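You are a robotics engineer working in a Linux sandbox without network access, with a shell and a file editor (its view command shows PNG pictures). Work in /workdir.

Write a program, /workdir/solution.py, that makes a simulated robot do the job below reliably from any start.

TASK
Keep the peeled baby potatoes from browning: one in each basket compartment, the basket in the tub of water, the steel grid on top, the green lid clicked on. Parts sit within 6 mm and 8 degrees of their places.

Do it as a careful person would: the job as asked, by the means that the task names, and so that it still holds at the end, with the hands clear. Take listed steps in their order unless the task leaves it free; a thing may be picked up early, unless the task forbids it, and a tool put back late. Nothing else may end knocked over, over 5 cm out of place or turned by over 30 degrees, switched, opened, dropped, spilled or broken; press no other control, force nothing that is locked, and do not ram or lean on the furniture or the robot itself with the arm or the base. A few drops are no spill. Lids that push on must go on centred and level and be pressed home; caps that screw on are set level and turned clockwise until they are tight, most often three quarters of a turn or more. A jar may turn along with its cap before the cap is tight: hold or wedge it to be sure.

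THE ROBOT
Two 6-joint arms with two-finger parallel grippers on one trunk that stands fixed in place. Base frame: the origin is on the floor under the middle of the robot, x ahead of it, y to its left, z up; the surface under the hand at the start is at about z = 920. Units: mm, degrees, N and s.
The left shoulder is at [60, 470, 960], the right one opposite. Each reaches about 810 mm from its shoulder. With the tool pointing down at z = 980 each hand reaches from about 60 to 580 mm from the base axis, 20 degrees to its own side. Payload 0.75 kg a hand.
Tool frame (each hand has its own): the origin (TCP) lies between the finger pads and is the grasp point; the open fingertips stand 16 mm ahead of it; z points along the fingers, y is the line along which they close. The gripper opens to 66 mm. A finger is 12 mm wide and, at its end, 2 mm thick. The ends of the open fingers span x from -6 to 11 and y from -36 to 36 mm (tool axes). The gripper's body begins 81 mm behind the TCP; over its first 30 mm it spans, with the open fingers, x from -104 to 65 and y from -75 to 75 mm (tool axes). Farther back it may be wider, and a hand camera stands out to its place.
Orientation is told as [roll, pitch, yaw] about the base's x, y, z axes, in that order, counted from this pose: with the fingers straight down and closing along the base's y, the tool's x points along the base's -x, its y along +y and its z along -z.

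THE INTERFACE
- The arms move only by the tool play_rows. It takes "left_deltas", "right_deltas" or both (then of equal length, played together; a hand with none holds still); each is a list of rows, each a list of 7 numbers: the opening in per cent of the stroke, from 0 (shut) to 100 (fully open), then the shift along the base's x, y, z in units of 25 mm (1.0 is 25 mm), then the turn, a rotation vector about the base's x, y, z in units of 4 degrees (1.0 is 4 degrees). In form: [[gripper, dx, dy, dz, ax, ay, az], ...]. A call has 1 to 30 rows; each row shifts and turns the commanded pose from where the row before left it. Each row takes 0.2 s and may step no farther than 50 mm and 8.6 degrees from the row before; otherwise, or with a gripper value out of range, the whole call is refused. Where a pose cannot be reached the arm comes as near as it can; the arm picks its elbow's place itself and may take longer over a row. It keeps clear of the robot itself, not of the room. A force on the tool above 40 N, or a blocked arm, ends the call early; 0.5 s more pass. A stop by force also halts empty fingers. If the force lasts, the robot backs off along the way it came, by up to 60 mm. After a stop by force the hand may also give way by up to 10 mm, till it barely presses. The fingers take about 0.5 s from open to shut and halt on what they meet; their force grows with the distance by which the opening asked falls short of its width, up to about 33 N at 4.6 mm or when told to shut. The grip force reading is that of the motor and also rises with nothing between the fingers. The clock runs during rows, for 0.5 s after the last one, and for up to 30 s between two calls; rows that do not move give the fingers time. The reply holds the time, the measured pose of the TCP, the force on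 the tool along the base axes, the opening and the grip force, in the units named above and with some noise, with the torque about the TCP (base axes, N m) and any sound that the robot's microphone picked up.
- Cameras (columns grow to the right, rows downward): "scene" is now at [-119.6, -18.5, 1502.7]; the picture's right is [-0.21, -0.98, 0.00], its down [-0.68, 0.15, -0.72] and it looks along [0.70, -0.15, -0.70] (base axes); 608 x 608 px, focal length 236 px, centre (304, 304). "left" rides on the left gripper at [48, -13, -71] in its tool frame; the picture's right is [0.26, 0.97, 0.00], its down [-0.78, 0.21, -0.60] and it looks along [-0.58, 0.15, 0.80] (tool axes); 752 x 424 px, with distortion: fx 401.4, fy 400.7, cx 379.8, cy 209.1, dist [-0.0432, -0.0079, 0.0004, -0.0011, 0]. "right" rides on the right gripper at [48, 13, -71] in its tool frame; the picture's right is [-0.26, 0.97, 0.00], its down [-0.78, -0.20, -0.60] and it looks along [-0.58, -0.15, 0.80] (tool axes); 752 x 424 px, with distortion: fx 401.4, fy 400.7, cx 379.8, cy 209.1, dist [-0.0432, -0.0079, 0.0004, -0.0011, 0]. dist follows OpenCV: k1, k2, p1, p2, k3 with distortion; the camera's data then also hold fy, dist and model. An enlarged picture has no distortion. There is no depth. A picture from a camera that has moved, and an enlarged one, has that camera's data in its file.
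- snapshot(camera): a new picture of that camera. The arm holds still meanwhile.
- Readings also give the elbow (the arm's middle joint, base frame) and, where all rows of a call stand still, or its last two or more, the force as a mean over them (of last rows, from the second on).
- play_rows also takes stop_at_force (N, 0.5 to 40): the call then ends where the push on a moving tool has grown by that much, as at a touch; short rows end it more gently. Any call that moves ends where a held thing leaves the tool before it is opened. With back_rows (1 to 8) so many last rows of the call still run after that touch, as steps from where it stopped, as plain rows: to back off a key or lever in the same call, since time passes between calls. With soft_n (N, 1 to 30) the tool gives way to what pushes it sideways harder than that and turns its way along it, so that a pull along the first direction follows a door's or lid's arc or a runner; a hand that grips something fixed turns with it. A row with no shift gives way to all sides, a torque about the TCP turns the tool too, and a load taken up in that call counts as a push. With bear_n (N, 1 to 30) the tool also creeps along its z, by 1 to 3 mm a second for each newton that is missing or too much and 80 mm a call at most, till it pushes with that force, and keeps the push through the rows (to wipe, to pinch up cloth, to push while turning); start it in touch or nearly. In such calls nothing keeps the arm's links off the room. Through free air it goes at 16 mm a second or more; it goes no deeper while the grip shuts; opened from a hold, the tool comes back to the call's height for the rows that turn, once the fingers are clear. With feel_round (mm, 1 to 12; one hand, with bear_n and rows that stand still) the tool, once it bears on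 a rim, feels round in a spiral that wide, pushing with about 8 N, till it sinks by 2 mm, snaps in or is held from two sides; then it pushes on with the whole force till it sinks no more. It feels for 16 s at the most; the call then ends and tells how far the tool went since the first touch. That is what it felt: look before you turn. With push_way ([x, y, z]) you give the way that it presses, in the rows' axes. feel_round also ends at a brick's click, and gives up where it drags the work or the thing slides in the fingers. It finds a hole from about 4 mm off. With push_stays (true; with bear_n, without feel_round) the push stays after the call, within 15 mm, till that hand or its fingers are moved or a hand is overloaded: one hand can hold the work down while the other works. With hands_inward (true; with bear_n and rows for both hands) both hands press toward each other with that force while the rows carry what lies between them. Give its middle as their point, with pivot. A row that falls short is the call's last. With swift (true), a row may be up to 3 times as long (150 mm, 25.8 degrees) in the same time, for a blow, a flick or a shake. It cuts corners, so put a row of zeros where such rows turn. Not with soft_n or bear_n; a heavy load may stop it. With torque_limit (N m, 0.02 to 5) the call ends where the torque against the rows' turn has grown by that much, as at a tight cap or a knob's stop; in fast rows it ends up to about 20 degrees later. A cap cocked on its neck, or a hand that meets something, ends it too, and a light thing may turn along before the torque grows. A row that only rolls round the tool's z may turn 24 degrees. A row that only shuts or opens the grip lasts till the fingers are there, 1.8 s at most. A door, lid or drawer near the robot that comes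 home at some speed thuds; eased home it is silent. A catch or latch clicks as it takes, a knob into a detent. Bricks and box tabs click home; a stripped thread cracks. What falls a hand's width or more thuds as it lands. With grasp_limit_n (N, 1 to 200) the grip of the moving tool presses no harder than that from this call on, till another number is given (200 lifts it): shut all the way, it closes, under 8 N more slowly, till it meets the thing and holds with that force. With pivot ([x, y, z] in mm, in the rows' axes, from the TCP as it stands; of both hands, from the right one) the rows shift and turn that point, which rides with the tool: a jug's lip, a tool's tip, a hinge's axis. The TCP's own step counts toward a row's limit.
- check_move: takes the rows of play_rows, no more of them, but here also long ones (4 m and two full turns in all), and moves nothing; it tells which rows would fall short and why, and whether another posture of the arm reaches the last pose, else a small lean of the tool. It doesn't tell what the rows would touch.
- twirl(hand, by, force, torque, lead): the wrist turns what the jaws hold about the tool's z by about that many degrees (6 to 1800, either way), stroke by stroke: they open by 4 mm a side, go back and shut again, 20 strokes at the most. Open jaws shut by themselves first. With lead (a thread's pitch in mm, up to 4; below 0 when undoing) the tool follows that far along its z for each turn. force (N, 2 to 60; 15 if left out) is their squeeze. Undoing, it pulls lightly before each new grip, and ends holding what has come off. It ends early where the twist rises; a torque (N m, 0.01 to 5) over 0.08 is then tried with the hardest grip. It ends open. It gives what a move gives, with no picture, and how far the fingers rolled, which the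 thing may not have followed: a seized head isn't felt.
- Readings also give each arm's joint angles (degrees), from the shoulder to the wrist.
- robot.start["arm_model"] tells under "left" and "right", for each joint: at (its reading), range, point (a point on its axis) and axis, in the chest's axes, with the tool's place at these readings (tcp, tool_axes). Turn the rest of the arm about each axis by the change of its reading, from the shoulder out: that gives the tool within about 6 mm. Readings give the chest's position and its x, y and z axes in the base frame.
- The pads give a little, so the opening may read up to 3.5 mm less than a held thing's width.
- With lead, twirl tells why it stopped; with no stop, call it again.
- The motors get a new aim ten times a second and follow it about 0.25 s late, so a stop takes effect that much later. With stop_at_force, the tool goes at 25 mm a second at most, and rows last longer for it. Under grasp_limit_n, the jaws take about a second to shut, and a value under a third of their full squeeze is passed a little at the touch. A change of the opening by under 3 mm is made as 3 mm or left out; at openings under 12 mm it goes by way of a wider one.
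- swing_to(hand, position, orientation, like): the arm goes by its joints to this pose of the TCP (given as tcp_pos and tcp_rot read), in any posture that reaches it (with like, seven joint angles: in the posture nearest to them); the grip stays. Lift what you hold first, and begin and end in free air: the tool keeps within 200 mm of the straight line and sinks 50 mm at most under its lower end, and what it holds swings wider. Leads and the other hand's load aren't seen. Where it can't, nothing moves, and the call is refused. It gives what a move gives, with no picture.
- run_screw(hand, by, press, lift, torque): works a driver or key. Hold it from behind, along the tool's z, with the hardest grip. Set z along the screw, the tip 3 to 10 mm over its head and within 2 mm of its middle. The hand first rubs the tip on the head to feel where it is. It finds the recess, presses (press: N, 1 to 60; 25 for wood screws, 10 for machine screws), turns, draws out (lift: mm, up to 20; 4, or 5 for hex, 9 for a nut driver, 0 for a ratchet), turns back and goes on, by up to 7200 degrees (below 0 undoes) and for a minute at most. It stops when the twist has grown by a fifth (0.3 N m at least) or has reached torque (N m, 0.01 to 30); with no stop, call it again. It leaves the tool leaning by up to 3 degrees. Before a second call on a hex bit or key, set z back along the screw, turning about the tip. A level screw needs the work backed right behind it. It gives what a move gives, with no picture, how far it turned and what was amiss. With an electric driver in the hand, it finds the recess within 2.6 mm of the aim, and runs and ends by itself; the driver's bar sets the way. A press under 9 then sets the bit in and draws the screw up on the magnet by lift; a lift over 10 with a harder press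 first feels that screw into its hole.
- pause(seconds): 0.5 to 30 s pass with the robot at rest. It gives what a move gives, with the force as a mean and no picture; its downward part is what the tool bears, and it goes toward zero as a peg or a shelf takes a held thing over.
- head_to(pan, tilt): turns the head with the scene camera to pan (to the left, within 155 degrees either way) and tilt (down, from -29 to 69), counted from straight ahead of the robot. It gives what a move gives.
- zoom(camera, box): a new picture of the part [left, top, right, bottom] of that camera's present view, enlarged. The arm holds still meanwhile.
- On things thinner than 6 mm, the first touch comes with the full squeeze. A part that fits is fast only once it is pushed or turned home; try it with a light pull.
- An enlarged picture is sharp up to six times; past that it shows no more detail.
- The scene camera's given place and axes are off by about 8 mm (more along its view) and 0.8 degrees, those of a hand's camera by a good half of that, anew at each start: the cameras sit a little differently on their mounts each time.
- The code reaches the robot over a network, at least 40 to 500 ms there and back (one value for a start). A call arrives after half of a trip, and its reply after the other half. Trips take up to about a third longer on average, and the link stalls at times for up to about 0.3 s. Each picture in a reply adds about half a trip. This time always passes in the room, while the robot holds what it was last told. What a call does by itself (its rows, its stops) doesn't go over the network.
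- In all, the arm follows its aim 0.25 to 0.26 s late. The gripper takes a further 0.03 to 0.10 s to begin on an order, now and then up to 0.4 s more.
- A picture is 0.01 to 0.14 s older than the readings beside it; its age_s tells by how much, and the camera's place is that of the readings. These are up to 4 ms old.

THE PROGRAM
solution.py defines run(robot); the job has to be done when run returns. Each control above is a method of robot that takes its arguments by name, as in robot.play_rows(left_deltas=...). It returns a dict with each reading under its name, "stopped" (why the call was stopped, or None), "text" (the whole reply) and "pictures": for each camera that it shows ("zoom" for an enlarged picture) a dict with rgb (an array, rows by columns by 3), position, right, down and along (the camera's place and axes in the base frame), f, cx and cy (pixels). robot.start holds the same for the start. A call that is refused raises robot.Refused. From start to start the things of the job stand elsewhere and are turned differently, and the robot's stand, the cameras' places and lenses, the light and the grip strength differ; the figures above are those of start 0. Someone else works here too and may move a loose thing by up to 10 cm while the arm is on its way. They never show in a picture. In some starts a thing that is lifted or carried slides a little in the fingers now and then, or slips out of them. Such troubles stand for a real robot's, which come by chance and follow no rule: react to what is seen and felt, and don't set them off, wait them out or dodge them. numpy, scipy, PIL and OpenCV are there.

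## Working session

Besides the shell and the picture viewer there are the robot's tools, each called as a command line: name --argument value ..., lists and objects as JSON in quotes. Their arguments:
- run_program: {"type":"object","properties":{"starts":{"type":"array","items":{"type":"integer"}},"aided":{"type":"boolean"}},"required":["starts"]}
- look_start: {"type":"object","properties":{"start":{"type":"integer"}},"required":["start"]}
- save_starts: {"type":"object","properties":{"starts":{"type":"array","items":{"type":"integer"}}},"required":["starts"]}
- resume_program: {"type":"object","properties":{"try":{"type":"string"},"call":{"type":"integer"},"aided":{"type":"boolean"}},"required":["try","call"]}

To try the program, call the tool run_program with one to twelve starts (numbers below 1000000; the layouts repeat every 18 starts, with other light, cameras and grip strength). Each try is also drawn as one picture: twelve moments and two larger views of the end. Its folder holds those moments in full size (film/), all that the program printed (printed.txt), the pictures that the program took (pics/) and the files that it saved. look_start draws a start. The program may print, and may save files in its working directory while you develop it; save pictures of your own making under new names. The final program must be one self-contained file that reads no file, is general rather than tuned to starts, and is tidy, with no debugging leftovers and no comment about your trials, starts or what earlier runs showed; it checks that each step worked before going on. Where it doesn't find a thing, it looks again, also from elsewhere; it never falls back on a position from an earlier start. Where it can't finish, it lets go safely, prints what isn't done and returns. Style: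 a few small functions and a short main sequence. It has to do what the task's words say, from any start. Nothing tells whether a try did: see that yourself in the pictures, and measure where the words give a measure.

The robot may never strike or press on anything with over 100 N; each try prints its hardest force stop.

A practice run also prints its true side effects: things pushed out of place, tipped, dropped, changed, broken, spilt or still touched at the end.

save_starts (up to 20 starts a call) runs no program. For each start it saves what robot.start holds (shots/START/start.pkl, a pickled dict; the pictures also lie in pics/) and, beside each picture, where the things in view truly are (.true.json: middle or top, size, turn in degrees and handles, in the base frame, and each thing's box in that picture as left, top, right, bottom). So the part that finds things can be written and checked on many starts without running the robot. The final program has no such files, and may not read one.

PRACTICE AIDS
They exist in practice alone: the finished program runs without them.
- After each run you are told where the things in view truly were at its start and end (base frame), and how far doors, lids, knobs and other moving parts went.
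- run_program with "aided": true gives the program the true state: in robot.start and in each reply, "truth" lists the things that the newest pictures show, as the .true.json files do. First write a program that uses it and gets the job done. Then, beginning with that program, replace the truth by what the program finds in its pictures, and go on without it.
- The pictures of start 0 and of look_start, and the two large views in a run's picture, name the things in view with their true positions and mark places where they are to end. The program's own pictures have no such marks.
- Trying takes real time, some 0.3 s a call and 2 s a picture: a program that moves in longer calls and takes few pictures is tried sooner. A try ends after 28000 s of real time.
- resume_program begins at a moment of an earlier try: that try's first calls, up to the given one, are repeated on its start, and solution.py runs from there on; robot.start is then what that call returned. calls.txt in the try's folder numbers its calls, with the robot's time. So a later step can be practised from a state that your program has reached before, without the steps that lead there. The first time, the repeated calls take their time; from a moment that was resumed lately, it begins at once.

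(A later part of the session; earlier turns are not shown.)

```bash
cd /workdir && ls && wc -l src/*.py && cat src/a_geom.py src/b_vision.py
```

```text
build.sh
dev.py
ed.py
kin0.py
lib0.py
lib1.py
mkresume.py
mont.py
pick.py
pics
runs
shots
solution.py
src
start0
t1.py
t10.py
t11.py
t12.py
t13.py
t14.py
t15.py
t16.py
t17.py
t18.py
t19.py
t2.py
t20.py
t21.py
t22.py
t23.py
t24.py
t25.py
t26.py
t27.py
t28.py
t29.py
t3.py
t30.py
t4.py
t5.py
t6.py
t7.py
t8.py
t9.py
tmp
vis0.py
  152 src/a_geom.py
  271 src/b_vision.py
  127 src/c_arm.py
  240 src/d_cell.py
  166 src/e_plan.py
  280 src/f_job.py
   38 src/g_main.py
   86 src/z_debug.py
 1360 total
from collections import namedtuple
from contextlib import suppress
from itertools import chain

import cv2
import numpy as np
from scipy.optimize import least_squares
from scipy.spatial.transform import Rotation

UP = np.array([0.0, 0.0, 1.0])
TABLE = 920.0


class Trouble(Exception):
    """A step did not work; the caller looks again and retries."""


# ---------------------------------------------------------------- poses

def frame(place=(0, 0, 0), axes=np.eye(3)):
    place, axes = np.asarray(place, float), np.asarray(axes, float)
    pose = np.zeros(np.broadcast_shapes(place.shape[:-1], axes.shape[:-2]) + (4, 4))
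    pose[..., :3, :3], pose[..., :3, 3], pose[..., 3, 3] = axes, place, 1
    return pose


def spin(vector):
    return Rotation.from_rotvec(vector, degrees=True).as_matrix()


def about(axis, angle):
    """Rotation matrices about the base axis number 0, 1 or 2."""
    c, s = np.cos(np.radians(angle)), np.sin(np.radians(angle))
    axes = np.zeros(np.shape(angle) + (3, 3))
    i, j = (axis + 1) % 3, (axis + 2) % 3
    axes[..., axis, axis] = 1
    axes[..., i, i], axes[..., i, j], axes[..., j, i], axes[..., j, j] = c, -s, s, c
    return axes


def apply(pose, points):
    """Points (n, 3) carried by one pose or by a stack of poses."""
    return points @ pose[..., :3, :3].swapaxes(-1, -2) + (pose[..., None, :3, 3] if pose.ndim > 2 else pose[:3, 3])


def nudge(pose, step):
    """The pose shifted by step[:3] and turned about its own origin by step[3:]."""
    return frame(pose[:3, 3] + step[:3], spin(step[3:]) @ pose[:3, :3])


def shifted(pose, shift):
    return frame(pose[..., :3, 3] + shift, pose[..., :3, :3])


def gap(a, b):
    """The step that takes pose b to pose a."""
    turn = Rotation.from_matrix(a[..., :3, :3] @ b[..., :3, :3].swapaxes(-1, -2))
    return np.concatenate([a[..., :3, 3] - b[..., :3, 3], turn.as_rotvec(degrees=True)], -1)


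def norm(vector):
    return np.linalg.norm(vector, axis=-1)


def heading(vector):
    return np.degrees(np.arctan2(vector[..., 1], vector[..., 0]))


def tilt(pose):
    return np.degrees(np.arccos(np.clip(pose[2, 2], -1, 1)))


def combinations(*ranges):
    return np.stack(np.meshgrid(*ranges, indexing="ij"), -1).reshape(-1, len(ranges)).astype(float)


inverse = np.linalg.inv


# ---------------------------------------------------------------- arm geometry

SHOULDER = {"left": np.array([60.0, 470.0, 960.0]), "right": np.array([60.0, -470.0, 960.0])}
UPPER_ARM, FOREARM, HAND, ELBOW_CRANK = 305.9, 300.0, 200.0, 11.25
JOINT_LOW = np.array([-100, -60, 28, -120, 15, -170.0])
JOINT_HIGH = np.array([100, 65, 150, 120, 120, 170.0])
DOWN = np.diag([-1.0, 1.0, -1.0])


def tool_axes(bearing, lean, roll=0.0, sideways=0.0):
    """Fingers leaning from straight down toward a bearing; roll 180 puts the camera on top."""
    return about(2, bearing) @ about(1, -np.asarray(lean)) @ about(0, sideways) @ about(2, roll) @ DOWN


def links(side, q):
    """Elbow, wrist, forearm axes and tool pose at joint angles q."""
    base = about(2, q[..., 0])
    elbow = SHOULDER[side] + UPPER_ARM * (base @ about(1, q[..., 1] + ELBOW_CRANK))[..., 2]
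    forearm = base @ about(1, q[..., 1] + q[..., 2]) @ about(2, q[..., 3])
    wrist = elbow + FOREARM * forearm[..., 2]
    axes = forearm @ about(1, q[..., 4]) @ about(2, q[..., 5])
    return elbow, wrist, forearm, frame(wrist + HAND * axes[..., 2], axes)


def forward(side, q):
    return links(side, q)[3]


def joints(side, pose):
    """Joint angles for tool poses; out of reach, the elbow comes out straight."""
    wrist = pose[..., :3, 3] - HAND * pose[..., :3, 2] - SHOULDER[side]
    reach = norm(wrist)
    bend = np.arccos(np.clip((reach ** 2 - UPPER_ARM ** 2 - FOREARM ** 2) / (2 * UPPER_ARM * FOREARM), -1, 1))
    pitch = np.arccos(wrist[..., 2] / reach) - np.arctan2(FOREARM * np.sin(bend), UPPER_ARM + FOREARM * np.cos(bend))
    m = (about(2, heading(wrist)) @ about(1, np.degrees(pitch + bend))).swapaxes(-1, -2) @ pose[..., :3, :3]
    q = np.degrees(np.stack([np.arctan2(wrist[..., 1], wrist[..., 0]), pitch, bend,
                             np.arctan2(m[..., 1, 2], m[..., 0, 2]), np.arccos(np.clip(m[..., 2, 2], -1, 1)),
                             np.arctan2(m[..., 2, 1], -m[..., 2, 0])], -1))
    return q + [0, -ELBOW_CRANK, ELBOW_CRANK, 0, 0, 0]


def joint_margin(q):
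    return np.minimum(q - JOINT_LOW, JOINT_HIGH - q).min(-1)


def gravity_load(side, q):
    """Rough torque of the arm's own weight on each joint (N m)."""
    elbow, wrist, forearm, tool = links(side, q)
    shoulder, pitch_axis = SHOULDER[side], about(2, q[..., 0])[..., 1]
    hand = wrist + 85 * tool[..., :3, 2] - 17 * tool[..., :3, 0]

    def torque(pivot, axis, masses):
        return sum((np.cross(place - pivot, -9.81e-3 * mass * UP) * axis).sum(-1) for mass, place in masses)

    masses = [(0.8, 0.3 * shoulder + 0.7 * elbow), (0.75, 0.45 * elbow + 0.55 * wrist), (0.8, hand)]
    return np.stack([0 * q[..., 0], torque(shoulder, pitch_axis, masses), torque(elbow, pitch_axis, masses[1:]),
                     torque(wrist, forearm[..., 2], masses[2:]), torque(wrist, forearm[..., 1], masses[2:]),
                     torque(wrist, tool[..., :3, 2], masses[2:])], -1)


def hand_pieces(opening):
    """Convex pieces of the hand as points in the tool frame: fingers, rail, camera, bracket, housing, wrist."""
    def box(xs, ys, zs):
        points = combinations(*(np.linspace(a, b, 2 + int((b - a) / 14)) for a, b in (xs, ys, zs)))
        return points[((points == points.min(0)) | (points == points.max(0))).sum(1) > 1]

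    finger = np.array([[x, opening / 2 + y, 16 - back] for back in (0, 6, 12, 18, 24, 31, 39, 48, 58, 70, 83)
                       for x in (-5.5 - 0.13 * back, 5.5 + 0.22 * back) for y in (0.1 * back, 2 + 0.44 * min(back, 55))])
    rail = box((-36, 36), (-75, 75), (-111, -81))
    rail[:, 0] *= np.interp(abs(rail[:, 1]), (25, 75), (1, 0.6))
    return [finger, finger * [1, -1, 1], rail, box((40, 65), (-26, 26), (-98, -66)),
            box((-80, -36), (-24, 24), (-160, -118)), box((-114, -72), (-24, 24), (-135, -93)),
            box((-36, 36), (-42, 42), (-230, -111))]


# ---------------------------------------------------------------- pictures

def picture_pose(picture):
    axes = np.column_stack([picture[name] for name in ("right", "down", "along")])
    return frame(picture["position"], Rotation.from_matrix(axes).as_matrix())


class View:
    """A picture, with the best known pose of the camera that took it."""

    def __init__(self, picture, pose):
        self.pose, self.told = pose, picture_pose(picture)
        self.focal = np.array([picture["f"], picture.get("fy", picture["f"])])
        self.centre = np.array([picture["cx"], picture["cy"]]) - 0.5
        self.dist = np.array(picture.get("dist", np.zeros(5)), float)
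        self.clear = np.pad(np.ones(np.subtract(picture["rgb"].shape[:2], 8), np.uint8), 4)
        red, green, blue = np.moveaxis(picture["rgb"].astype(np.float32), 2, 0)
        self.channels = {"green": np.maximum(green - red, -10), "steel": blue / 2, "dark": -red - green, "lit": green / 2,
                         "pale": np.minimum(red, green), "yellow": np.minimum(red, green) - blue}

    def project(self, points):
        local = (points - self.pose[:3, 3]) @ self.pose[:3, :3]
        x, y = np.moveaxis(local[..., :2] / np.maximum(local[..., 2:], 1), -1, 0)
        k1, k2, p1, p2, k3 = self.dist
        r = np.minimum(x * x + y * y, 2)
        return np.stack([x * k + 2 * p1 * x * y + p2 * (r + 2 * x * x),
                         y * k + p1 * (r + 2 * y * y) + 2 * p2 * x * y], -1) * self.focal + self.centre

    def rays(self, pixels):
        flat = cv2.undistortPoints(((pixels - self.centre) / self.focal).reshape(-1, 1, 2), np.eye(3), self.dist)
        rays = np.c_[flat[:, 0], np.ones(len(flat))] @ self.pose[:3, :3].T
        return rays / norm(rays)[:, None]

    def on_level(self, pixels, height):
        rays = self.rays(pixels)
        return self.pose[:3, 3] + rays * (height - self.pose[2, 3]) / np.minimum(rays[:, 2:], -1e-3)

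    def scale(self, points):
        """Pixels to the millimetre at these points."""
        return self.focal[0] / np.maximum((points - self.pose[:3, 3]) @ self.pose[:3, 2], 1)

    def hide(self, corners):
        """Marks the part of the picture that a convex body covers."""
        corners = corners[(corners - self.pose[:3, 3]) @ self.pose[:3, 2] > 12]
        if len(corners) > 2:
            cv2.fillConvexPoly(self.clear, cv2.convexHull(self.project(corners).clip(-4e3, 4e3).astype(np.int32)), 0)

    def shows(self, pixels):
        x, y = np.moveaxis(np.clip(pixels, 0, np.subtract(self.clear.shape[::-1], 1)).astype(int), -1, 0)
        return self.clear[y, x] > 0

    def blurred(self, channel, blur):
        key = channel, round(max(blur, 0.7), 1)
        if key not in self.channels:
            self.channels[key] = cv2.GaussianBlur(self.channels[channel], (0, 0), key[1])
        return self.channels[key]


def sample(image, pixels):
    return cv2.remap(image, pixels.astype(np.float32), None, cv2.INTER_CUBIC, borderMode=cv2.BORDER_REPLICATE)


# ---------------------------------------------------------------- shapes of the parts (origin: middle of the underside)

def circle(radius, height, count):
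    return about(2, np.linspace(0, 360, count, endpoint=False))[..., 0] * radius + height * UP


def ring(radii, heights, channel, count=120, solid=False):
    """A ring that stands out in a channel; of a solid disc only the outer edge does."""
    corners = np.stack([circle(r, z, count) for r in radii for z in heights], 1)
    return Band(corners, np.cross(UP, circle(1, 0, count)), channel, solid)


def dividers():
    along = np.repeat(circle(1, 0, 4), 16, 0)
    middle = along * np.tile(np.linspace(12, 66, 16), 4)[:, None] + BASKET_RIM * UP
    return Band(np.stack([middle + np.cross(along, UP) * half for half in (-1.5, 1.5)], 1), along, "lit", False)


def post_outline():
    """The tip of the basket's post, which stands clear of water and grid, as seen from the side of its negative x."""
    ends, sides = circle(7, 0, 30), combinations((0,), (-7, 7), range(78, 84))
    ends[:, 2] = np.where(ends[:, 0] > 0, 84, 77)
    return Band(np.r_[ends, sides][:, None], np.r_[np.cross(UP, ends), -sides[:, 1:2] * UP] / 7, "green", True)


Band = namedtuple("Band", "corners tangents channel solid")
Shape = namedtuple("Shape", "bands least_match height tubes grip_height grip_width", defaults=[None] * 4)
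BASKET_RIM, BASKET_FLOOR, BOARD = 49.6, 4.0, 8.0
SEATS = {"basket": 6.0, "grid": 6.0 + BASKET_RIM, "lid": 93.0}
SHAPES = {
    "basket": Shape([ring((69, 73), (44.6, BASKET_RIM), "green"), ring((68.8, 72.8), (0.5, 5.6), "green"), dividers(),
                     *[ring((r - 2, r + 2), (0.5, BASKET_FLOOR), "green", 60) for r in (24, 40, 56)],
                     ring((5.2,), (86,), "lit", 20, True)], 0.22, 86, [(-99, 73, 50), (-99, 7, 86)], 74, 14),
    "grid": Shape([ring((66.1, 68.7), (2.3, 3), "steel"), ring((38.1, 40.7), (2.3, 3), "steel", 60),
                   ring((9.1, 12.7), (28,), "steel", 30)], 0.3, 28, [(-99, 69, 3), (-99, 13, 28)], 19, 26),
    "tub": Shape([ring((78.3, 81.2), (100,), "dark"), ring((78.4,), (59.8,), "steel", 120, True),
                  ring((78.4,), (4,), "steel", 120, True)], 0.2, 100, [(78, 82, 100)]),
    "rim": Shape([ring((78.3, 81.2), (100,), "dark")], 0.25),
    "post": Shape([post_outline()], 0.25),
    "lid": Shape([ring((85,), (8, 10), "green", 120, True), ring((14,), (36,), "lit", 30, True)], 0.4, 36, [(-99, 85, 11), (-99, 16, 36)], 25, 32),
}
POTATO = np.array([25.0, 19.0, 17.0])


# ---------------------------------------------------------------- finding round parts

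def likely_places(view, bands, places, count):
    """The few of these places at which a level part best explains the picture."""
    score = np.zeros(len(places))
    blur = 1.5 * view.scale(places.mean(0))
    for band in bands[:2]:
        middle = band.corners.mean(1)[::len(band.corners) // 30]
        outward = middle * [1, 1, 0] / norm(middle[:, :2])[:, None]
        for part in np.array_split(np.arange(len(places)), len(places) // 10000 + 1):
            pixels = [view.project(places[part, None] + middle + outward * step) for step in (-6, 0, 6)]
            inner, on, outer = (sample(view.blurred(band.channel, blur), p) for p in pixels)
            contrast = inner - outer if band.solid else on - np.maximum(inner, outer)
            score[part] += (np.clip(contrast, -2, 8) * view.shows(pixels[1])).mean(1)
    found = []
    for _ in range(count):
        found.append((score.max(), places[score.argmax()]))
        score[norm((places - found[-1][1])[:, :2]) < 25] = -np.inf
    return found


def places_round(centre, reach, lifts=(0,)):
    across = [np.arange(-r, r + 1, 3.0) for r in np.broadcast_to(reach, 2)]
    return centre + np.stack(np.meshgrid(*across, lifts), -1).reshape(-1, 3)


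def band_offsets(view, band, pose, reach):
    """How far each piece of a band lies from where the pose puts it: points, normals, pixels, weights."""
    corners = apply(pose, band.corners)
    points, pixels = corners.mean(1), view.project(corners)
    middle = pixels.mean(1)
    way = view.project(points + band.tangents @ pose[:3, :3].T) - view.project(points)
    normal = way[:, ::-1] * [1, -1] / (norm(way)[:, None] + 1e-9)
    sides = np.einsum("nkj,nj->nk", pixels - middle[:, None], normal)
    step = max(0.5, reach / 16)
    shifts, half = np.arange(-reach, reach + step / 2, step), max(1, step)

    def level(offset):
        return sample(view.blurred(band.channel, step), middle[:, None] + normal[:, None] * (offset[:, None] + shifts)[..., None])

    rise = level(sides.min(1) + half) - level(sides.min(1) - half)
    fall = level(sides.max(1) - half) - level(sides.max(1) + half)
    score = rise if band.solid else 0.6 * np.minimum(rise, fall) + 0.2 * (rise + fall)
    peaks = (score[:, 1:-1] >= score[:, :-2]) & (score[:, 1:-1] >= score[:, 2:])
    strength = score[:, 1:-1] * peaks
    best = (strength * (1 - 0.4 * (shifts[1:-1] / reach) ** 2)).argmax(1)
    before, at, after = (score[np.arange(len(best)), best + k] for k in range(3))
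    offset = shifts[best + 1] + step * np.clip((before - after) / np.minimum(before - 2 * at + after, -1e-6) / 2, -1, 1)
    weight = np.clip((strength[np.arange(len(best)), best] - 4) / 8, 0, 1)
    return points, normal, offset, weight * view.shows(middle), view.shows(middle)


def refine(view, name, guess, spread, reach=6.0):
    """Fits a part's pose to its edges. Spread is the guess's uncertainty, reach the search width in mm."""
    pose, bands = guess, SHAPES[name].bands
    prior = np.diag(np.array([*spread[:5], spread[5] if name == "basket" else 1e-3], float) ** -2)
    for width in np.geomspace(max(reach * view.scale(guess[:3, 3]), 4), 3, 6):
        points, normal, offset, weight, seen = map(np.concatenate, zip(*[band_offsets(view, b, pose, width) for b in bands]))
        local, pixels = apply(inverse(pose), points), view.project(points)
        slope = np.stack([((view.project(apply(nudge(pose, e / 100), local)) - pixels) * normal).sum(1) * 100 for e in np.eye(6)], 1)
        step = np.zeros(6)
        for tolerance in np.geomspace(width, max(0.5, width / 6), 8):
            trust = weight / (1 + ((offset - slope @ step) / tolerance) ** 2) ** 2 / max(tolerance, 1) ** 2
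            information = slope.T @ (trust[:, None] * slope)
            step = np.linalg.solve(information + prior, slope.T @ (trust * offset) - prior @ gap(pose, guess))
        pose = nudge(pose, step)
    bell = np.exp(-(offset - slope @ step) ** 2 / 6.5)
    agreement = np.minimum(2 * weight, 1) * (2 * bell ** 4 - bell)
    return Sighting(view, pose, information, agreement.sum() / max(seen.sum(), 0.35 * len(seen)))


Sighting = namedtuple("Sighting", "view pose information match")
ON_TABLE, ANYHOW = [20, 20, 0.5, 0.2, 0.2, 5], [20, 20, 20, 6, 6, 5]


def sight(view, name, guess, spread, reach=0, lifts=(0,)):
    """Fits a part at a guess and within reach of it; None if the picture does not bear it out."""
    shape = SHAPES[name]
    starts = [guess[:3, 3]]
    if reach:
        starts += [place for _, place in likely_places(view, shape.bands, places_round(guess[:3, 3], reach, lifts), 2)]
    best = max((refine(view, name, frame(place, guess[:3, :3]), spread) for place in starts), key=lambda s: s.match)
    return best if best.match > shape.least_match else None


def any_turn(sighting):
    """The basket's sighting, with the turn of its dividers found afresh."""
    turned = (nudge(sighting.pose, [0, 0, 0, 0, 0, turn]) for turn in range(-40, 50, 10))
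    return max((refine(sighting.view, "basket", pose, ANYHOW, 3) for pose in turned), key=lambda s: s.match)


def scatter(name, sighting):
    """Covariance of a sighted pose."""
    floor = np.array([0.4, 0.4, 0.4, 0.15, 0.15, 0.4 if name == "basket" else 1e3])
    information = sighting.information if name == "basket" else np.pad(sighting.information[:5, :5], (0, 1))
    return 4 * inverse(information + 1e-5 * np.eye(6)) + np.diag(floor ** 2)


def whitener(covariance):
    return np.linalg.cholesky(inverse(covariance)).T


# ---------------------------------------------------------------- finding potatoes

Potato = namedtuple("Potato", "pose eye match")


def potato_outlines(view, poses, size):
    """Points round the outline of a potato at each pose, shrunk or enlarged by size."""
    body = poses[:, :3, :3] * POTATO
    eye = np.linalg.solve(body, (view.pose[:3, 3] - poses[:, :3, 3])[..., None])[..., 0]
    across = np.cross(eye, [1, 0.1, 0])
    axes = np.stack([across, np.cross(eye, across), eye], 1)
    return poses[:, None, :3, 3] + size * circle(1, 0, 32) @ (axes / norm(axes)[..., None]) @ body.swapaxes(1, 2)


def potato_match(view, poses, contrast):
    """The share of each outline along which the inside is paler or yellower than the outside by this contrast."""
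    inner, outer = (view.project(potato_outlines(view, poses, size)) for size in (0.88, 1.14))
    pale, yellow = (view.blurred(name, 0.7 * view.scale(poses[0, :3, 3])) for name in ("pale", "yellow"))
    rise = np.maximum(sample(pale, inner) - sample(pale, outer), 1.5 * (sample(yellow, inner) - sample(yellow, outer)))
    seen = view.shows(outer)
    return (np.tanh(rise.clip(0) / contrast) * seen).sum(1) / np.maximum(seen.sum(1), 27)


def potato_coloured(view, places):
    """Whether the picture round each place is pale all over and yellow in parts."""
    spots = view.project(places[:, None] + np.r_[circle(7, 0, 6), circle(14, 0, 12)])
    pale, yellow = (sample(view.blurred(name, 1), spots) for name in ("pale", "yellow"))
    return ((pale > 100).mean(1) > 0.9) & ((yellow > 15).mean(1) > 0.1)


def fit_potato(view, place):
    pose = frame(place)
    for step, turns in ((2.5, range(0, 180, 20)), (0.8, range(-12, 13, 4))):
        steps = combinations(range(-3, 4), range(-3, 4), (0,), turns)
        poses = frame(pose[:3, 3] + step * steps[:, :3], about(2, steps[:, 3]) @ pose[:3, :3])
        pose = poses[potato_match(view, poses, 80).argmax()]
    return Potato(pose, view.pose[:3, 3], potato_match(view, pose[None], 30)[0])


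def find_potatoes(view, places, least_match):
    """The lying potatoes that the view shows at these places, the clearest first."""
    found = []
    places = places[view.shows(view.project(places))]
    places = places[potato_coloured(view, places)] if len(places) else places
    if len(places):
        scores = np.max([potato_match(view, frame(places, about(2, turn)), 30) for turn in range(0, 180, 30)], 0)
        while scores.max() > least_match - 0.15:
            found.append(fit_potato(view, places[scores.argmax()]))
            scores[norm(places - places[scores.argmax()]) < 32] = 0
    return [potato for potato in found if potato.match > least_match]


def crossing(place, potatoes):
    """The point near a place at which the lines of sight to one potato meet."""
    weight, total = np.eye(3) / 8, place / 8
    for potato in potatoes:
        sight_line = potato.pose[:3, 3] - potato.eye
        across = np.eye(3) - np.outer(sight_line, sight_line) / (sight_line @ sight_line)
        weight, total = weight + across, total + across @ potato.pose[:3, 3]
    return np.linalg.solve(weight, total)
```

```bash
cd /workdir && cat src/c_arm.py src/d_cell.py
```

```text
# ---------------------------------------------------------------- one arm

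ROW_UNITS = np.array([25, 25, 25, 4, 4, 4])
FULL_OPENING = 66.0
JOINT_STIFFNESS = np.array([240, 240, 240, 60, 60, 60.0])  # N m a radian
SAG, FRICTION = 0.16, 0.1  # degrees by which a joint trails its aim, for each N m of load
# Joint offsets, joint give under load, camera mount, shift of the shoulder.
ERROR_SPREAD = np.r_[[2.5] * 6, 1e-3, 0.15, 0.3, 1, 1, 1, [5] * 3, [0.5] * 3, 12, 12]


def size(miss):
    """How much a step matters: most of all its sideways shift and its tilt."""
    return max(norm(miss[:3] * [1, 1, 0.5]), norm(miss[3:] * [1.2, 1.2, 0.5]))


class Arm:
    """An arm, with a model of how its true pose differs from its readings."""

    def __init__(self, robot, side):
        self.robot, self.side = robot, side
        self.errors, self.opening, self.heard = np.zeros(len(ERROR_SPREAD)), FULL_OPENING, ""
        self.load, self.held, self.taken_from = None, None, None
        self.mount = inverse(self.note(robot.start)) @ picture_pose(robot.start["pictures"][side])
        self.restart(self.q, astray=True)

    def restart(self, aim, astray):
        """Aim is what the motors were told, goal where the joints are meant to be, trim a running correction."""
        self.aim, self.goal, self.trim, self.way, self.astray = aim, self.q, np.zeros(6), np.zeros(6), astray

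    def note(self, reply):
        turn = Rotation.from_euler("xyz", reply[self.side + "_tcp_rot"], degrees=True).as_matrix()
        told = frame(reply[self.side + "_tcp_pos"], turn @ DOWN)
        self.q, self.width, self.posture = joints(self.side, told), reply[self.side + "_width"], reply[self.side + "_joint angles"]
        return told

    def joint_errors(self, q, errors):
        return errors[:6] + errors[6:12] * gravity_load(self.side, q)

    def pose_at(self, q, errors=None):
        errors = self.errors if errors is None else errors
        return shifted(forward(self.side, q + self.joint_errors(q, errors)), [*errors[18:], 0])

    def joints_for(self, pose):
        q = joints(self.side, shifted(pose, [*-self.errors[18:], 0]))
        return q - self.joint_errors(q - self.joint_errors(q, self.errors), self.errors)

    def camera_pose(self, told, errors=None):
        errors = self.errors if errors is None else errors
        return self.pose_at(joints(self.side, told @ inverse(self.mount)), errors) @ nudge(self.mount, errors[12:18])

    @property
    def pose(self):
        return self.pose_at(self.q)

    def play(self, aims, rest=0, **options):
        """Moves the aim through these joint angles, a row or more for each."""
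        poses = forward(self.side, np.array([self.aim, *aims]))
        steps = []
        for step in gap(poses[1:], poses[:-1]):
            count = 1 + int(max(norm(step[:3]) / 40, norm(step[3:]) / 8))
            steps += [step / count] * count
        rows = [[100 * self.opening / FULL_OPENING, *map(float, step / ROW_UNITS)] for step in steps + [np.zeros(6)] * rest]
        for first in range(0, len(rows), 30):
            reply = self.robot.play_rows(**{self.side + "_deltas": rows[first:first + 30]}, **options)
            self.note(reply)
            self.heard += reply["text"]
            if reply["stopped"] or first + 30 >= len(rows) and abs(self.q - aims[-1]).max() > 14:
                self.restart(self.q, astray=True)
                raise Trouble(f"the {self.side} arm stopped: {reply['stopped'] or 'it fell short'}")
        self.aim = aims[-1]

    def reset_aim(self, place):
        """The motors' aim is unknown at first and after a stop; this sets it to a place nearby, fingers down."""
        self.note(self.robot.swing_to(hand=self.side, position=place.tolist(), orientation=[0, 0, 0], like=self.posture))
        self.restart(joints(self.side, frame(place, DOWN)), astray=False)

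    def grip(self, opening, **options):
        self.opening = float(np.clip(opening, 0, FULL_OPENING))
        self.play([self.aim], 2, **options)

    def follow(self, path, rest):
        """Runs through joint angles, with the aim leading each joint by its sag and friction."""
        aims, self.goal = [], path[-1]
        for last, q in zip([self.q, *path], path):
            self.way, load = np.where(abs(q - last) > 0.04, np.sign(q - last), self.way), gravity_load(self.side, q)
            aims.append(q + self.trim + FRICTION * abs(load) * self.way - SAG * load)
        self.play(aims, rest)

    def steer(self, pose, rows=1):
        """One step to a pose that also makes up for most of the last step's miss."""
        self.trim = np.clip(self.trim + 0.7 * (self.goal - self.q), -6, 6)
        self.follow(np.linspace(self.q, self.joints_for(pose), rows + 1)[1:], 1)

    def settle(self, pose, tolerance=1.0):
        for _ in range(8):
            if size(gap(pose, self.pose)) < tolerance:
                break
            self.steer(pose)

    def glide(self, pose, stride=12.0):
        """A straight line in short corrected steps."""
        start = self.pose
        way = gap(pose, start)
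        count = 1 + int(max(norm(way[:3]), 2.5 * norm(way[3:])) / stride)
        for k in range(1, count + 1):
            point = nudge(start, way * k / count)
            self.steer(point, 1 + int(stride / 15))
            if norm(gap(point, self.pose)[:3]) > 12 + stride / 2:
                raise Trouble(f"the {self.side} hand met something")

    def open_by(self, more):
        """Opens the fingers; where walls stop them, which would lift the basket, it does so higher up."""
        opening = min(self.width + more, FULL_OPENING)
        for _ in range(6):
            self.grip(opening)
            if self.width > opening - 1.3:
                return
            self.grip(self.width - 3)
            self.glide(shifted(self.pose, 4 * UP))

    def press(self, force):
        """Leads each joint by just what makes the tool push straight down with this force."""
        slope = (self.pose_at(self.q + np.eye(6) / 100)[:, 2, 3] - self.pose[2, 3]) * 100
        lead = -force * np.degrees(slope) / 1000 / JOINT_STIFFNESS
        self.play(list(np.linspace(self.aim, self.q + np.degrees(lead), 4)[1:]), 2)


# ---------------------------------------------------------------- the workplace as seen

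TILES = [(np.array([440.0, y, TABLE]), 330) for y in (200, -300)]
PARKED = {side: frame([300, 1.1 * SHOULDER[side][1], TABLE + 240], DOWN) for side in SHOULDER}


class Cell:
    """The robot's arms and cameras, and where the parts were last seen."""

    def __init__(self, robot):
        self.robot = robot
        self.arms = {side: Arm(robot, side) for side in SHOULDER}
        self.scene_picture, self.scene_error = robot.start["pictures"]["scene"], np.eye(4)
        self.parts, self.potatoes, self.missed, self.pressed = {}, [], [], False

    def view(self, picture, pose):
        view = View(picture, pose)
        for arm in self.arms.values():
            for piece in hand_pieces(arm.width):
                view.hide(apply(arm.pose, piece))
        return view

    def zoom(self, point, reach):
        """The scene camera's enlarged picture of the place round a point."""
        pose = self.scene_error @ picture_pose(self.scene_picture)
        scene = View(self.scene_picture, pose)
        size, half = np.array(scene.clear.shape[::-1]), min(reach * scene.scale(point), 200)
        middle = np.clip(scene.project(point), half + 1, size - half - 1)
        picture = self.robot.zoom(camera="scene", box=np.r_[middle - half, middle + half].tolist())["pictures"]["zoom"]
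        return self.view(picture, self.scene_error @ picture_pose(picture))

    def snapshot(self, arm):
        picture = self.robot.snapshot(camera=arm.side)["pictures"][arm.side]
        return self.view(picture, arm.camera_pose(picture_pose(picture)))

    def place_of(self, name):
        return self.parts[name][:3, 3]


def upright(pose, height):
    return frame([*pose[:2, 3], height], about(2, heading(pose[:, 0])))


def scene_tiles(cell):
    return [cell.zoom(*tile) for tile in TILES]


def hand_views(cell):
    """Pictures of the table from above, beginning with the places that the scene camera sees worst."""
    middle = cell.parts.get("tub", frame([440, -80, TABLE]))[:3, 3]
    for x, y in combinations((120, -70), (0, 190, -190, 380, -380)):
        point = middle + [x, y, 0]
        arm = min(cell.arms.values(), key=lambda arm: norm(point - SHOULDER[arm.side]))
        pose = viewpoint(arm, point, 320, 0, 25, 180, 165)
        if pose is not None:
            park(cell, but=arm)
            swing(cell, arm, pose)
            yield cell.snapshot(arm)


def search_table(cell, name, tiles, taken=()):
    """Looks over the whole table for a part, then closely at the likeliest places, then with the hands' cameras."""
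    places = places_round(np.array([450, -80, TABLE]), (260, 620))
    for other in taken:
        places = places[norm((places - cell.place_of(other))[:, :2]) > 110]

    def likely(view, count):
        shown = places[view.shows(view.project(places))]
        return likely_places(view, SHAPES[name].bands, shown, count) if len(shown) else []

    ranked = sorted((found for view in tiles for found in likely(view, 3)), key=lambda found: -found[0])
    for view, place in chain(((cell.zoom(place + 40 * UP, 125), place) for _, place in ranked[:4]),
                             ((view, place) for view in hand_views(cell) for _, place in likely(view, 2))):
        sighting = sight(view, name, frame(place), ANYHOW, 24, (-15, 0, 15))
        if sighting:
            return any_turn(sighting) if name == "basket" else sighting
    raise Trouble(f"the {name} is not to be seen")


def level_scene_camera(cell, sightings):
    """Corrects the scene camera's height and tilt so that the parts stand level on the table."""
    eye = frame(cell.scene_picture["position"])

    def correction(x):
        return nudge(eye, np.r_[0, 0, x, 0]) @ inverse(eye)

    def misfit(x):
        poses = {name: correction(x) @ sighting.pose for name, sighting in sightings.items()}
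        return np.concatenate([whitener(scatter(name, sightings[name])[2:5, 2:5])
                               @ [pose[2, 3] - TABLE, *np.degrees([-pose[1, 2], pose[0, 2]])]
                               for name, pose in poses.items()] + [x / [10, 1, 1]])

    change = correction(least_squares(misfit, np.zeros(3), loss="soft_l1").x)
    cell.scene_error = change @ cell.scene_error
    for name, sighting in sightings.items():
        sighting.view.pose = change @ sighting.view.pose
        cell.parts[name] = refine(sighting.view, name, upright(change @ sighting.pose, TABLE), ON_TABLE).pose


def survey(cell):
    tiles, sightings = scene_tiles(cell), {}
    for name in ("grid", "basket", "lid", "tub"):
        sightings[name] = search_table(cell, name, tiles, list(sightings))
        cell.parts[name] = sightings[name].pose
    level_scene_camera(cell, sightings)


def look_again(cell, name):
    """Brings a part's pose up to date with the scene camera; tells how far it has moved."""
    guess, model = cell.parts[name], "rim" if name == "tub" else name
    view = cell.zoom(guess[:3, 3] + 40 * UP, 125)
    for arm in cell.arms.values():
        view.hide(apply(arm.pose, load_points(arm)))
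    falls = np.arange(0, min(TABLE - guess[2, 3], 0) - 4, -8)
    sighting = sight(view, model, guess, ON_TABLE if name == "tub" else ANYHOW, 30, falls)
    if not sighting:
        if any(arm.load is not None for arm in cell.arms.values()):
            raise Trouble(f"the {name} is not where it was")
        park(cell)
        sighting = search_table(cell, model, scene_tiles(cell))
    pose = any_turn(sighting).pose if name == "basket" else sighting.pose
    if name == "tub" or tilt(pose) < 1 and abs(pose[2, 3] - TABLE) < 4:
        pose = refine(sighting.view, model, upright(pose, TABLE), ON_TABLE).pose
    cell.parts[name] = pose
    return norm(pose[:3, 3] - guess[:3, 3])


# ---------------------------------------------------------------- keeping clear

def obstacles(cell, but=None):
    """Upright tubes (x, y, inner radius, outer radius, top) round everything that is known."""
    tubes = []
    for name, pose in cell.parts.items():
        if name != but:
            tubes += [(*pose[:2, 3], inner, outer, pose[2, 3] + top) for inner, outer, top in SHAPES[name].tubes]
    return tubes + [(*(potato.pose[:2, 3] + end * potato.pose[:2, 0]), -99, 18, potato.pose[2, 3] + 18)
                    for potato in cell.potatoes for end in (-7, 7) if potato is not but]


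def clearance(points, tubes, far_side):
    """Least distance of points (..., n, 3) from the tubes, the table and whatever stands beyond far_side."""
    x, y, z = np.moveaxis(points, -1, 0).astype(np.float32, order="C")
    least = np.minimum(z - TABLE - 2, np.maximum(np.asarray(far_side)[..., None] - x, z - TABLE - 160))
    for cx, cy, inner, outer, top in np.float32(tubes):
        r = np.sqrt((x - cx) ** 2 + (y - cy) ** 2)
        least = np.minimum(least, np.maximum(np.maximum(r - outer, inner - r), z - top))
    return least.min(-1)


def hand_points(opening):
    return np.concatenate(hand_pieces(opening))


def load_points(arm):
    """Points round what the hand holds, in the tool frame."""
    if arm.load is None:
        return np.zeros((0, 3))
    if isinstance(arm.load, Potato):
        return apply(arm.held, np.r_[circle(1, 0, 12), [UP, -UP]] * POTATO)
    _, radius, top = SHAPES[arm.load].tubes[0]
    return apply(arm.held, np.r_[circle(radius, 0, 24), circle(radius, top, 24)])


def swing(cell, arm, goal):
    """By the joints to a pose in free air, rising on the way as far as the things below require."""
    start, end = arm.q, arm.joints_for(goal)
    count = 3 + int(max(abs((end - start) / [4, 3, 4, 7, 6, 7]).max(), norm(goal[:3, 3] - arm.pose[:3, 3]) / 20))
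    share = (1 - np.cos(np.linspace(0, np.pi, count + 1)))[:, None] / 4 + np.linspace(0, 0.5, count + 1)[:, None]
    arch = np.sqrt(np.sin(np.pi * share).clip(0)) * [0, -1, 0, 0, 0, 0]
    paths = start + (end - start) * share + np.arange(0, 26, 2)[:, None, None] * arch
    points = apply(arm.pose_at(paths), np.r_[hand_points(arm.opening), load_points(arm)])
    tubes = [(x, y, -99, outer, top) for x, y, _, outer, top in obstacles(cell)]
    room = clearance(points, tubes, max(cell.parts.get("tub", frame())[0, 3], min(goal[0, 3], arm.pose[0, 3]) - 80) + 170)
    wanted = np.minimum(30, np.minimum(room[0, 0] + 150 * share[:, 0], room[0, -1] + 150 * (1 - share[:, 0])) - 1)
    arm.trim = np.zeros(6)
    arm.follow(paths[np.minimum(room - wanted, 0).min(1).argmax(), 1:], 2)


def park(cell, but=None):
    for arm in cell.arms.values():
        if arm is not but and norm(gap(PARKED[arm.side], arm.pose)[:3]) > 50:
            swing(cell, arm, PARKED[arm.side])
        if arm is not but and arm.astray:
            arm.reset_aim(PARKED[arm.side][:3, 3])


# ---------------------------------------------------------------- calibrating the arms

def viewpoint(arm, point, distance, turn, lean, roll, height=135):
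    """A reachable pose, high above the table, from which the hand's camera looks at a point."""
    bearing = heading(point - SHOULDER[arm.side]) + turn
    for more_lean, farther in combinations(range(0, 50, 5), (0, 40)):
        axes = tool_axes(bearing, lean + more_lean, roll)
        camera = frame(axes=axes) @ arm.mount
        pose = frame(point - (distance + farther) * camera[:3, 2] - camera[:3, 3], axes)
        if joint_margin(arm.joints_for(pose)) > 2 and apply(pose, hand_points(FULL_OPENING))[:, 2].min() > TABLE + height:
            return pose
    return None


TOURS = {"left": [("basket", 280, 0, 5, -90), ("basket", 280, 0, 0, 0), ("basket", 280, 0, 10, 90),
                  ("basket", 280, -20, 25, 180), ("grid", 280, -20, 45, 180), ("grid", 300, 0, 20, 110)],
         "right": [("lid", 300, 0, 5, -90), ("lid", 280, 0, 0, 0), ("lid", 300, 0, 10, 90),
                   ("lid", 280, 20, 25, 180), ("tub", 300, 20, 45, 180), ("grid", 320, -20, 55, 180)]}


def fit_errors(cell, arm, sightings):
    weighted = [(cell.parts[name], sighting, whitener(scatter(name, sighting))) for name, sighting in sightings]

    def misfit(errors):
        return np.concatenate([weight @ gap(seen.view.pose @ inverse(arm.camera_pose(seen.view.told, errors)) @ pose, seen.pose)
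                               for pose, seen, weight in weighted] + [errors / ERROR_SPREAD])

    result = least_squares(misfit, arm.errors, loss="cauchy", f_scale=3, x_scale=ERROR_SPREAD)
    arm.errors = result.x
    return int(np.sum(norm(result.fun[:-len(ERROR_SPREAD)].reshape(-1, 6)) < 4))


def calibrate(cell, arm):
    """Looks at the parts from several sides to learn where the hand and its camera truly are."""
    for _ in range(3):
        sightings, agreeing, arm.errors = [], 0, 0 * arm.errors
        for target, *angles in TOURS[arm.side]:
            pose = viewpoint(arm, cell.place_of(target) + SHAPES[target].height / 2 * UP, *angles)
            if pose is None:
                continue
            swing(cell, arm, pose)
            view = cell.snapshot(arm)
            for name, guess in cell.parts.items():
                rim = apply(guess, SHAPES[name].bands[0].corners.mean(1))
                if view.shows(view.project(rim)).mean() > 0.55 and norm(guess[:3, 3] - view.pose[:3, 3]) < 450:
                    sightings += [(name, seen) for seen in [sight(view, name, guess, ANYHOW, 60, (-20, 0, 20))] if seen]
            agreeing = fit_errors(cell, arm, sightings)
        park(cell)
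        moves = [look_again(cell, name) for name in sorted({name for name, _ in sightings})]
        if agreeing >= 5 and max(moves) < 2:
            return
    raise Trouble(f"the {arm.side} arm could not be calibrated")
```

```bash
cd /workdir && cat src/e_plan.py
```

```text
# ---------------------------------------------------------------- choosing grips and ways

HOVER, OVER_POST = 65.0, 106.0
Plan = namedtuple("Plan", "cost arm grip opening end")
NO_PLAN = Plan(np.inf, None, None, None, None)


def backed(pose, distance):
    return shifted(pose, -distance * pose[..., :3, 2])


def rank(arm, poses, costs, opening, tubes, count=1):
    """Numbers and costs of the best runs of poses (run, step, 4, 4): in reach, clear of things and not near either limit."""
    q = arm.joints_for(poses)
    margin = joint_margin(q).min(1)
    costs = costs + np.maximum(12 - margin, 0) ** 2 / 40 + np.maximum(50 - q[..., 2].min(1), 0) ** 2 / 200
    waiting = np.flatnonzero((margin > 0) & (abs(np.diff(q, axis=1)).max((1, 2)) < 60))
    waiting, kept = waiting[np.argsort(costs[waiting])], waiting[:0]
    while len(waiting) and (len(kept) < count or costs[waiting[0]] < costs[kept[-1]]):
        runs, waiting = np.split(waiting, [100])
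        room = clearance(apply(poses[runs], hand_points(opening)), tubes, poses[runs][..., 0, 3] + 85).min(1)
        costs[runs] += np.maximum(8 - room, 0) ** 2 / 10
        kept = np.r_[kept, runs[room > 0]]
        kept = kept[np.argsort(costs[kept])[:count]]
    return kept, costs[kept]


def best_plan(arm, grips, poses, costs, opening, tubes):
    kept, costs = rank(arm, poses, costs, opening, tubes)
    return Plan(costs[0], arm, grips[kept[0]], opening, None) if len(kept) else NO_PLAN


def cheapest(plans):
    return min(plans, key=lambda plan: plan.cost, default=NO_PLAN)


def approach(poses):
    return np.stack([backed(poses, distance) for distance in (HOVER, 35, 15, 0)], 1)


def carry_way(cell, thing, start, end):
    """Poses that take a thing from start to end, level and just high enough to pass what lies between."""
    radius, below = (SHAPES[thing].tubes[0][1], 0) if isinstance(thing, str) else (26, 18)
    way = gap(end, frame(start[:3, 3], about(2, heading(start[:, 0]))))
    share = np.linspace(0, 1, 2 + int(norm(way[:2]) / 25))
    places = start[:3, 3] + share[:, None] * way[:3]
    needed = np.full(len(share), min(start[2, 3], end[2, 3]) + 25)
    needed[[0, -1]] = start[2, 3] + 25, end[2, 3] + 25
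    for x, y, _, outer, top in obstacles(cell, thing):
        needed = np.maximum(needed, (top + below + 20) * (norm(places[:, :2] - [x, y]) < outer + radius + 20))
    places[:, 2] = (needed - 2 * abs(share - share[:, None]) * norm(way[:2])).max(1)
    return frame(places, about(2, heading(start[:, 0]) + share * way[5]))


def part_grips(name):
    """Tool poses, in the part's frame, that take it by its post, hub or knob, with their costs."""
    bearing, lean = combinations(range(0, 360, 10), range(-55, 56, 5)).T
    axes = tool_axes(bearing, lean)
    return [(backed(frame(SHAPES[name].grip_height * UP, axes), 6), SHAPES[name].grip_width + 30, (lean / 30) ** 2)]


def potato_grips():
    """Tool poses, in the potato's frame, that take it across its waist: deep and wide open, or less so where room is short."""
    askew, flip, lean, sideways = combinations(range(-50, 51, 10), (0, 180), range(-50, 51, 5), range(-24, 25, 6)).T
    grips = frame(axes=tool_axes(askew + flip, lean, 0, sideways))
    costs = (askew / 18) ** 2 + (lean / 30) ** 2 + (sideways / 9) ** 2
    return [(backed(grips, depth), opening, costs + more) for depth, opening, more in ((8, 62, 0), (8, 52, 1), (12, 52, 3))]


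def ways_to_take(cell, arm, thing, start, count):
    """For each kind of grip on a thing at start: the best few grips, their opening and their costs."""
    for grips, opening, costs in part_grips(thing) if isinstance(thing, str) else potato_grips():
        kept, costs = rank(arm, approach(start @ grips), costs, opening, obstacles(cell, thing), count)
        if len(kept):
            yield grips[kept], opening, costs


def plan_move(cell, arm, thing, start, places):
    """For each place, the best grip on a thing at start, and the best turn on its way there."""
    plans = [[] for _ in places]
    for grips, opening, costs in ways_to_take(cell, arm, thing, start, 800 if isinstance(thing, str) else 200):
        for k, turn in combinations(range(len(places)), range(-60, 61, 15)).astype(int):
            end = frame(places[k], about(2, heading(start[:, 0]) + turn))
            way = np.concatenate([[start], carry_way(cell, thing, start, end), [shifted(end, 3 * UP)]])
            plan = best_plan(arm, grips, way @ grips[:, None], costs + (turn / 50) ** 2, opening - 12, obstacles(cell, thing))
            plans[k].append(plan._replace(opening=opening, end=end))
    return [cheapest(group) for group in plans]


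def plan_drop(cell, arm, held, free):
    """The tool pose, in the basket's frame, that brings a held potato lowest into a free compartment."""
    basket = cell.parts["basket"]
    k, radius, bearing, lean, sideways = combinations(free, (38, 41, 44), range(0, 360, 15), range(-40, 41, 8), (-10, 0, 10)).T
    axes = tool_axes(bearing, lean, 0, sideways)
    grips = frame(about(2, 45 + 90 * k)[..., 0] * radius[:, None] - axes @ held[:3, 3], axes)
    slope = np.degrees(np.arccos((axes @ held[:3, 2])[:, 2].clip(-1, 1)))
    kept = (joint_margin(arm.joints_for(basket @ shifted(grips, OVER_POST * UP))) > 0) & (slope < 40)
    grips, quarter, costs = grips[kept], about(2, 90 * k[kept]), ((slope / 25) ** 2 + (sideways / 20) ** 2)[kept]
    fingers = np.concatenate(hand_pieces(2 * POTATO[1] + 7)[:2])
    points = apply(grips, np.r_[fingers, apply(held, circle(1, 0, 12) * POTATO)]) @ quarter
    x, y, z = np.moveaxis(points, -1, 0)

    def lowest(margin):
        r = np.hypot(x, y)
        wall = (r < 73 + margin) & ((np.minimum(x, y) < 1.5 + margin) | (r > 69 - margin))
        return (np.where(r < 7 + margin, 86, np.where(wall, BASKET_RIM, BASKET_FLOOR)) + 2 - z).max(-1, initial=25)

    height = lowest(3.5)
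    grips = shifted(grips, height[:, None] * UP)
    way = basket @ np.stack([shifted(grips, (OVER_POST - height[:, None]) * UP), grips], 1)
    low = height < 56
    return best_plan(arm, grips[low], way[low], (costs + height / 5 + lowest(5) / 15)[low], 45, obstacles(cell, "basket"))


def resting_places(cell, thing):
    """Free, even places on the table or the board, the best for both arms first."""
    radius = SHAPES[thing].tubes[0][1] if isinstance(thing, str) else 40
    tub = cell.place_of("tub")
    places = tub + combinations(range(-85, 70, 5), range(60, 300, 10), (0,))
    view = cell.zoom(places.mean(0), 230)

    def pale(radii, height):
        points = places[:, None] + np.concatenate([circle(r, height, 24) for r in radii])
        return sample(view.blurred("steel", 2), view.project(points)) > 42

    on_board, on_table = pale((10, 23), BOARD).all(1), ~pale((0, radius / 2, radius + 5), 0).any(1)
    places = (places + BOARD * on_board[:, None] * UP)[on_table | on_board]
    for x, y, _, outer, top in obstacles(cell, thing):
        places = places[(norm(places[:, :2] - [x, y]) > outer + radius + 10) | (places[:, 2] > top + 2)]
    stretch = np.maximum(*(norm(places - shoulder) for shoulder in SHOULDER.values()))
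    chosen = []
    for place in places[np.argsort(stretch)]:
        if len(chosen) < 3 and all(norm(place - other) > 25 for other in chosen):
            chosen.append(place)
    return [place + (0 if isinstance(thing, str) else POTATO[2]) * UP for place in chosen]


def plan_step(cell, thing, start, finish):
    """The plan finish(arm, start) of either arm if it is good, else a move to where either arm can go on from."""
    arms = cell.arms.values()
    options = [cheapest(finish(arm, start) for arm in arms)]
    if options[0].cost > 9:
        places = resting_places(cell, thing)
        for first in map(cheapest, zip(*(plan_move(cell, arm, thing, start, places) for arm in arms))):
            if first.cost < np.inf:
                second = cheapest(finish(arm, first.end) for arm in arms)
                options.append(first._replace(cost=max(first.cost, second.cost) + 4))
    return cheapest(options)


def plan_fetch(cell, potato, free):
    def finish(arm, start):
        plan = cheapest(Plan(costs[0], arm, grips[0], opening, None)
                        for grips, opening, costs in ways_to_take(cell, arm, potato, start, 1))
        return plan._replace(cost=plan.cost + plan_drop(cell, arm, inverse(plan.grip), free).cost - 12) if plan.arm else plan

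    return plan_step(cell, potato, potato.pose, finish)


def plan_press(cell, arm):
    """The tool pose, in the lid's frame, that sets the shut fingertips on its knob."""
    bearing, lean = combinations(range(0, 360, 10), range(-55, 56, 5)).T
    grips = backed(frame(SHAPES["lid"].height * UP, tool_axes(bearing, lean)), 16)
    return best_plan(arm, grips, approach(cell.parts["lid"] @ grips), (lean / 15) ** 2, 0, obstacles(cell, "lid"))
```

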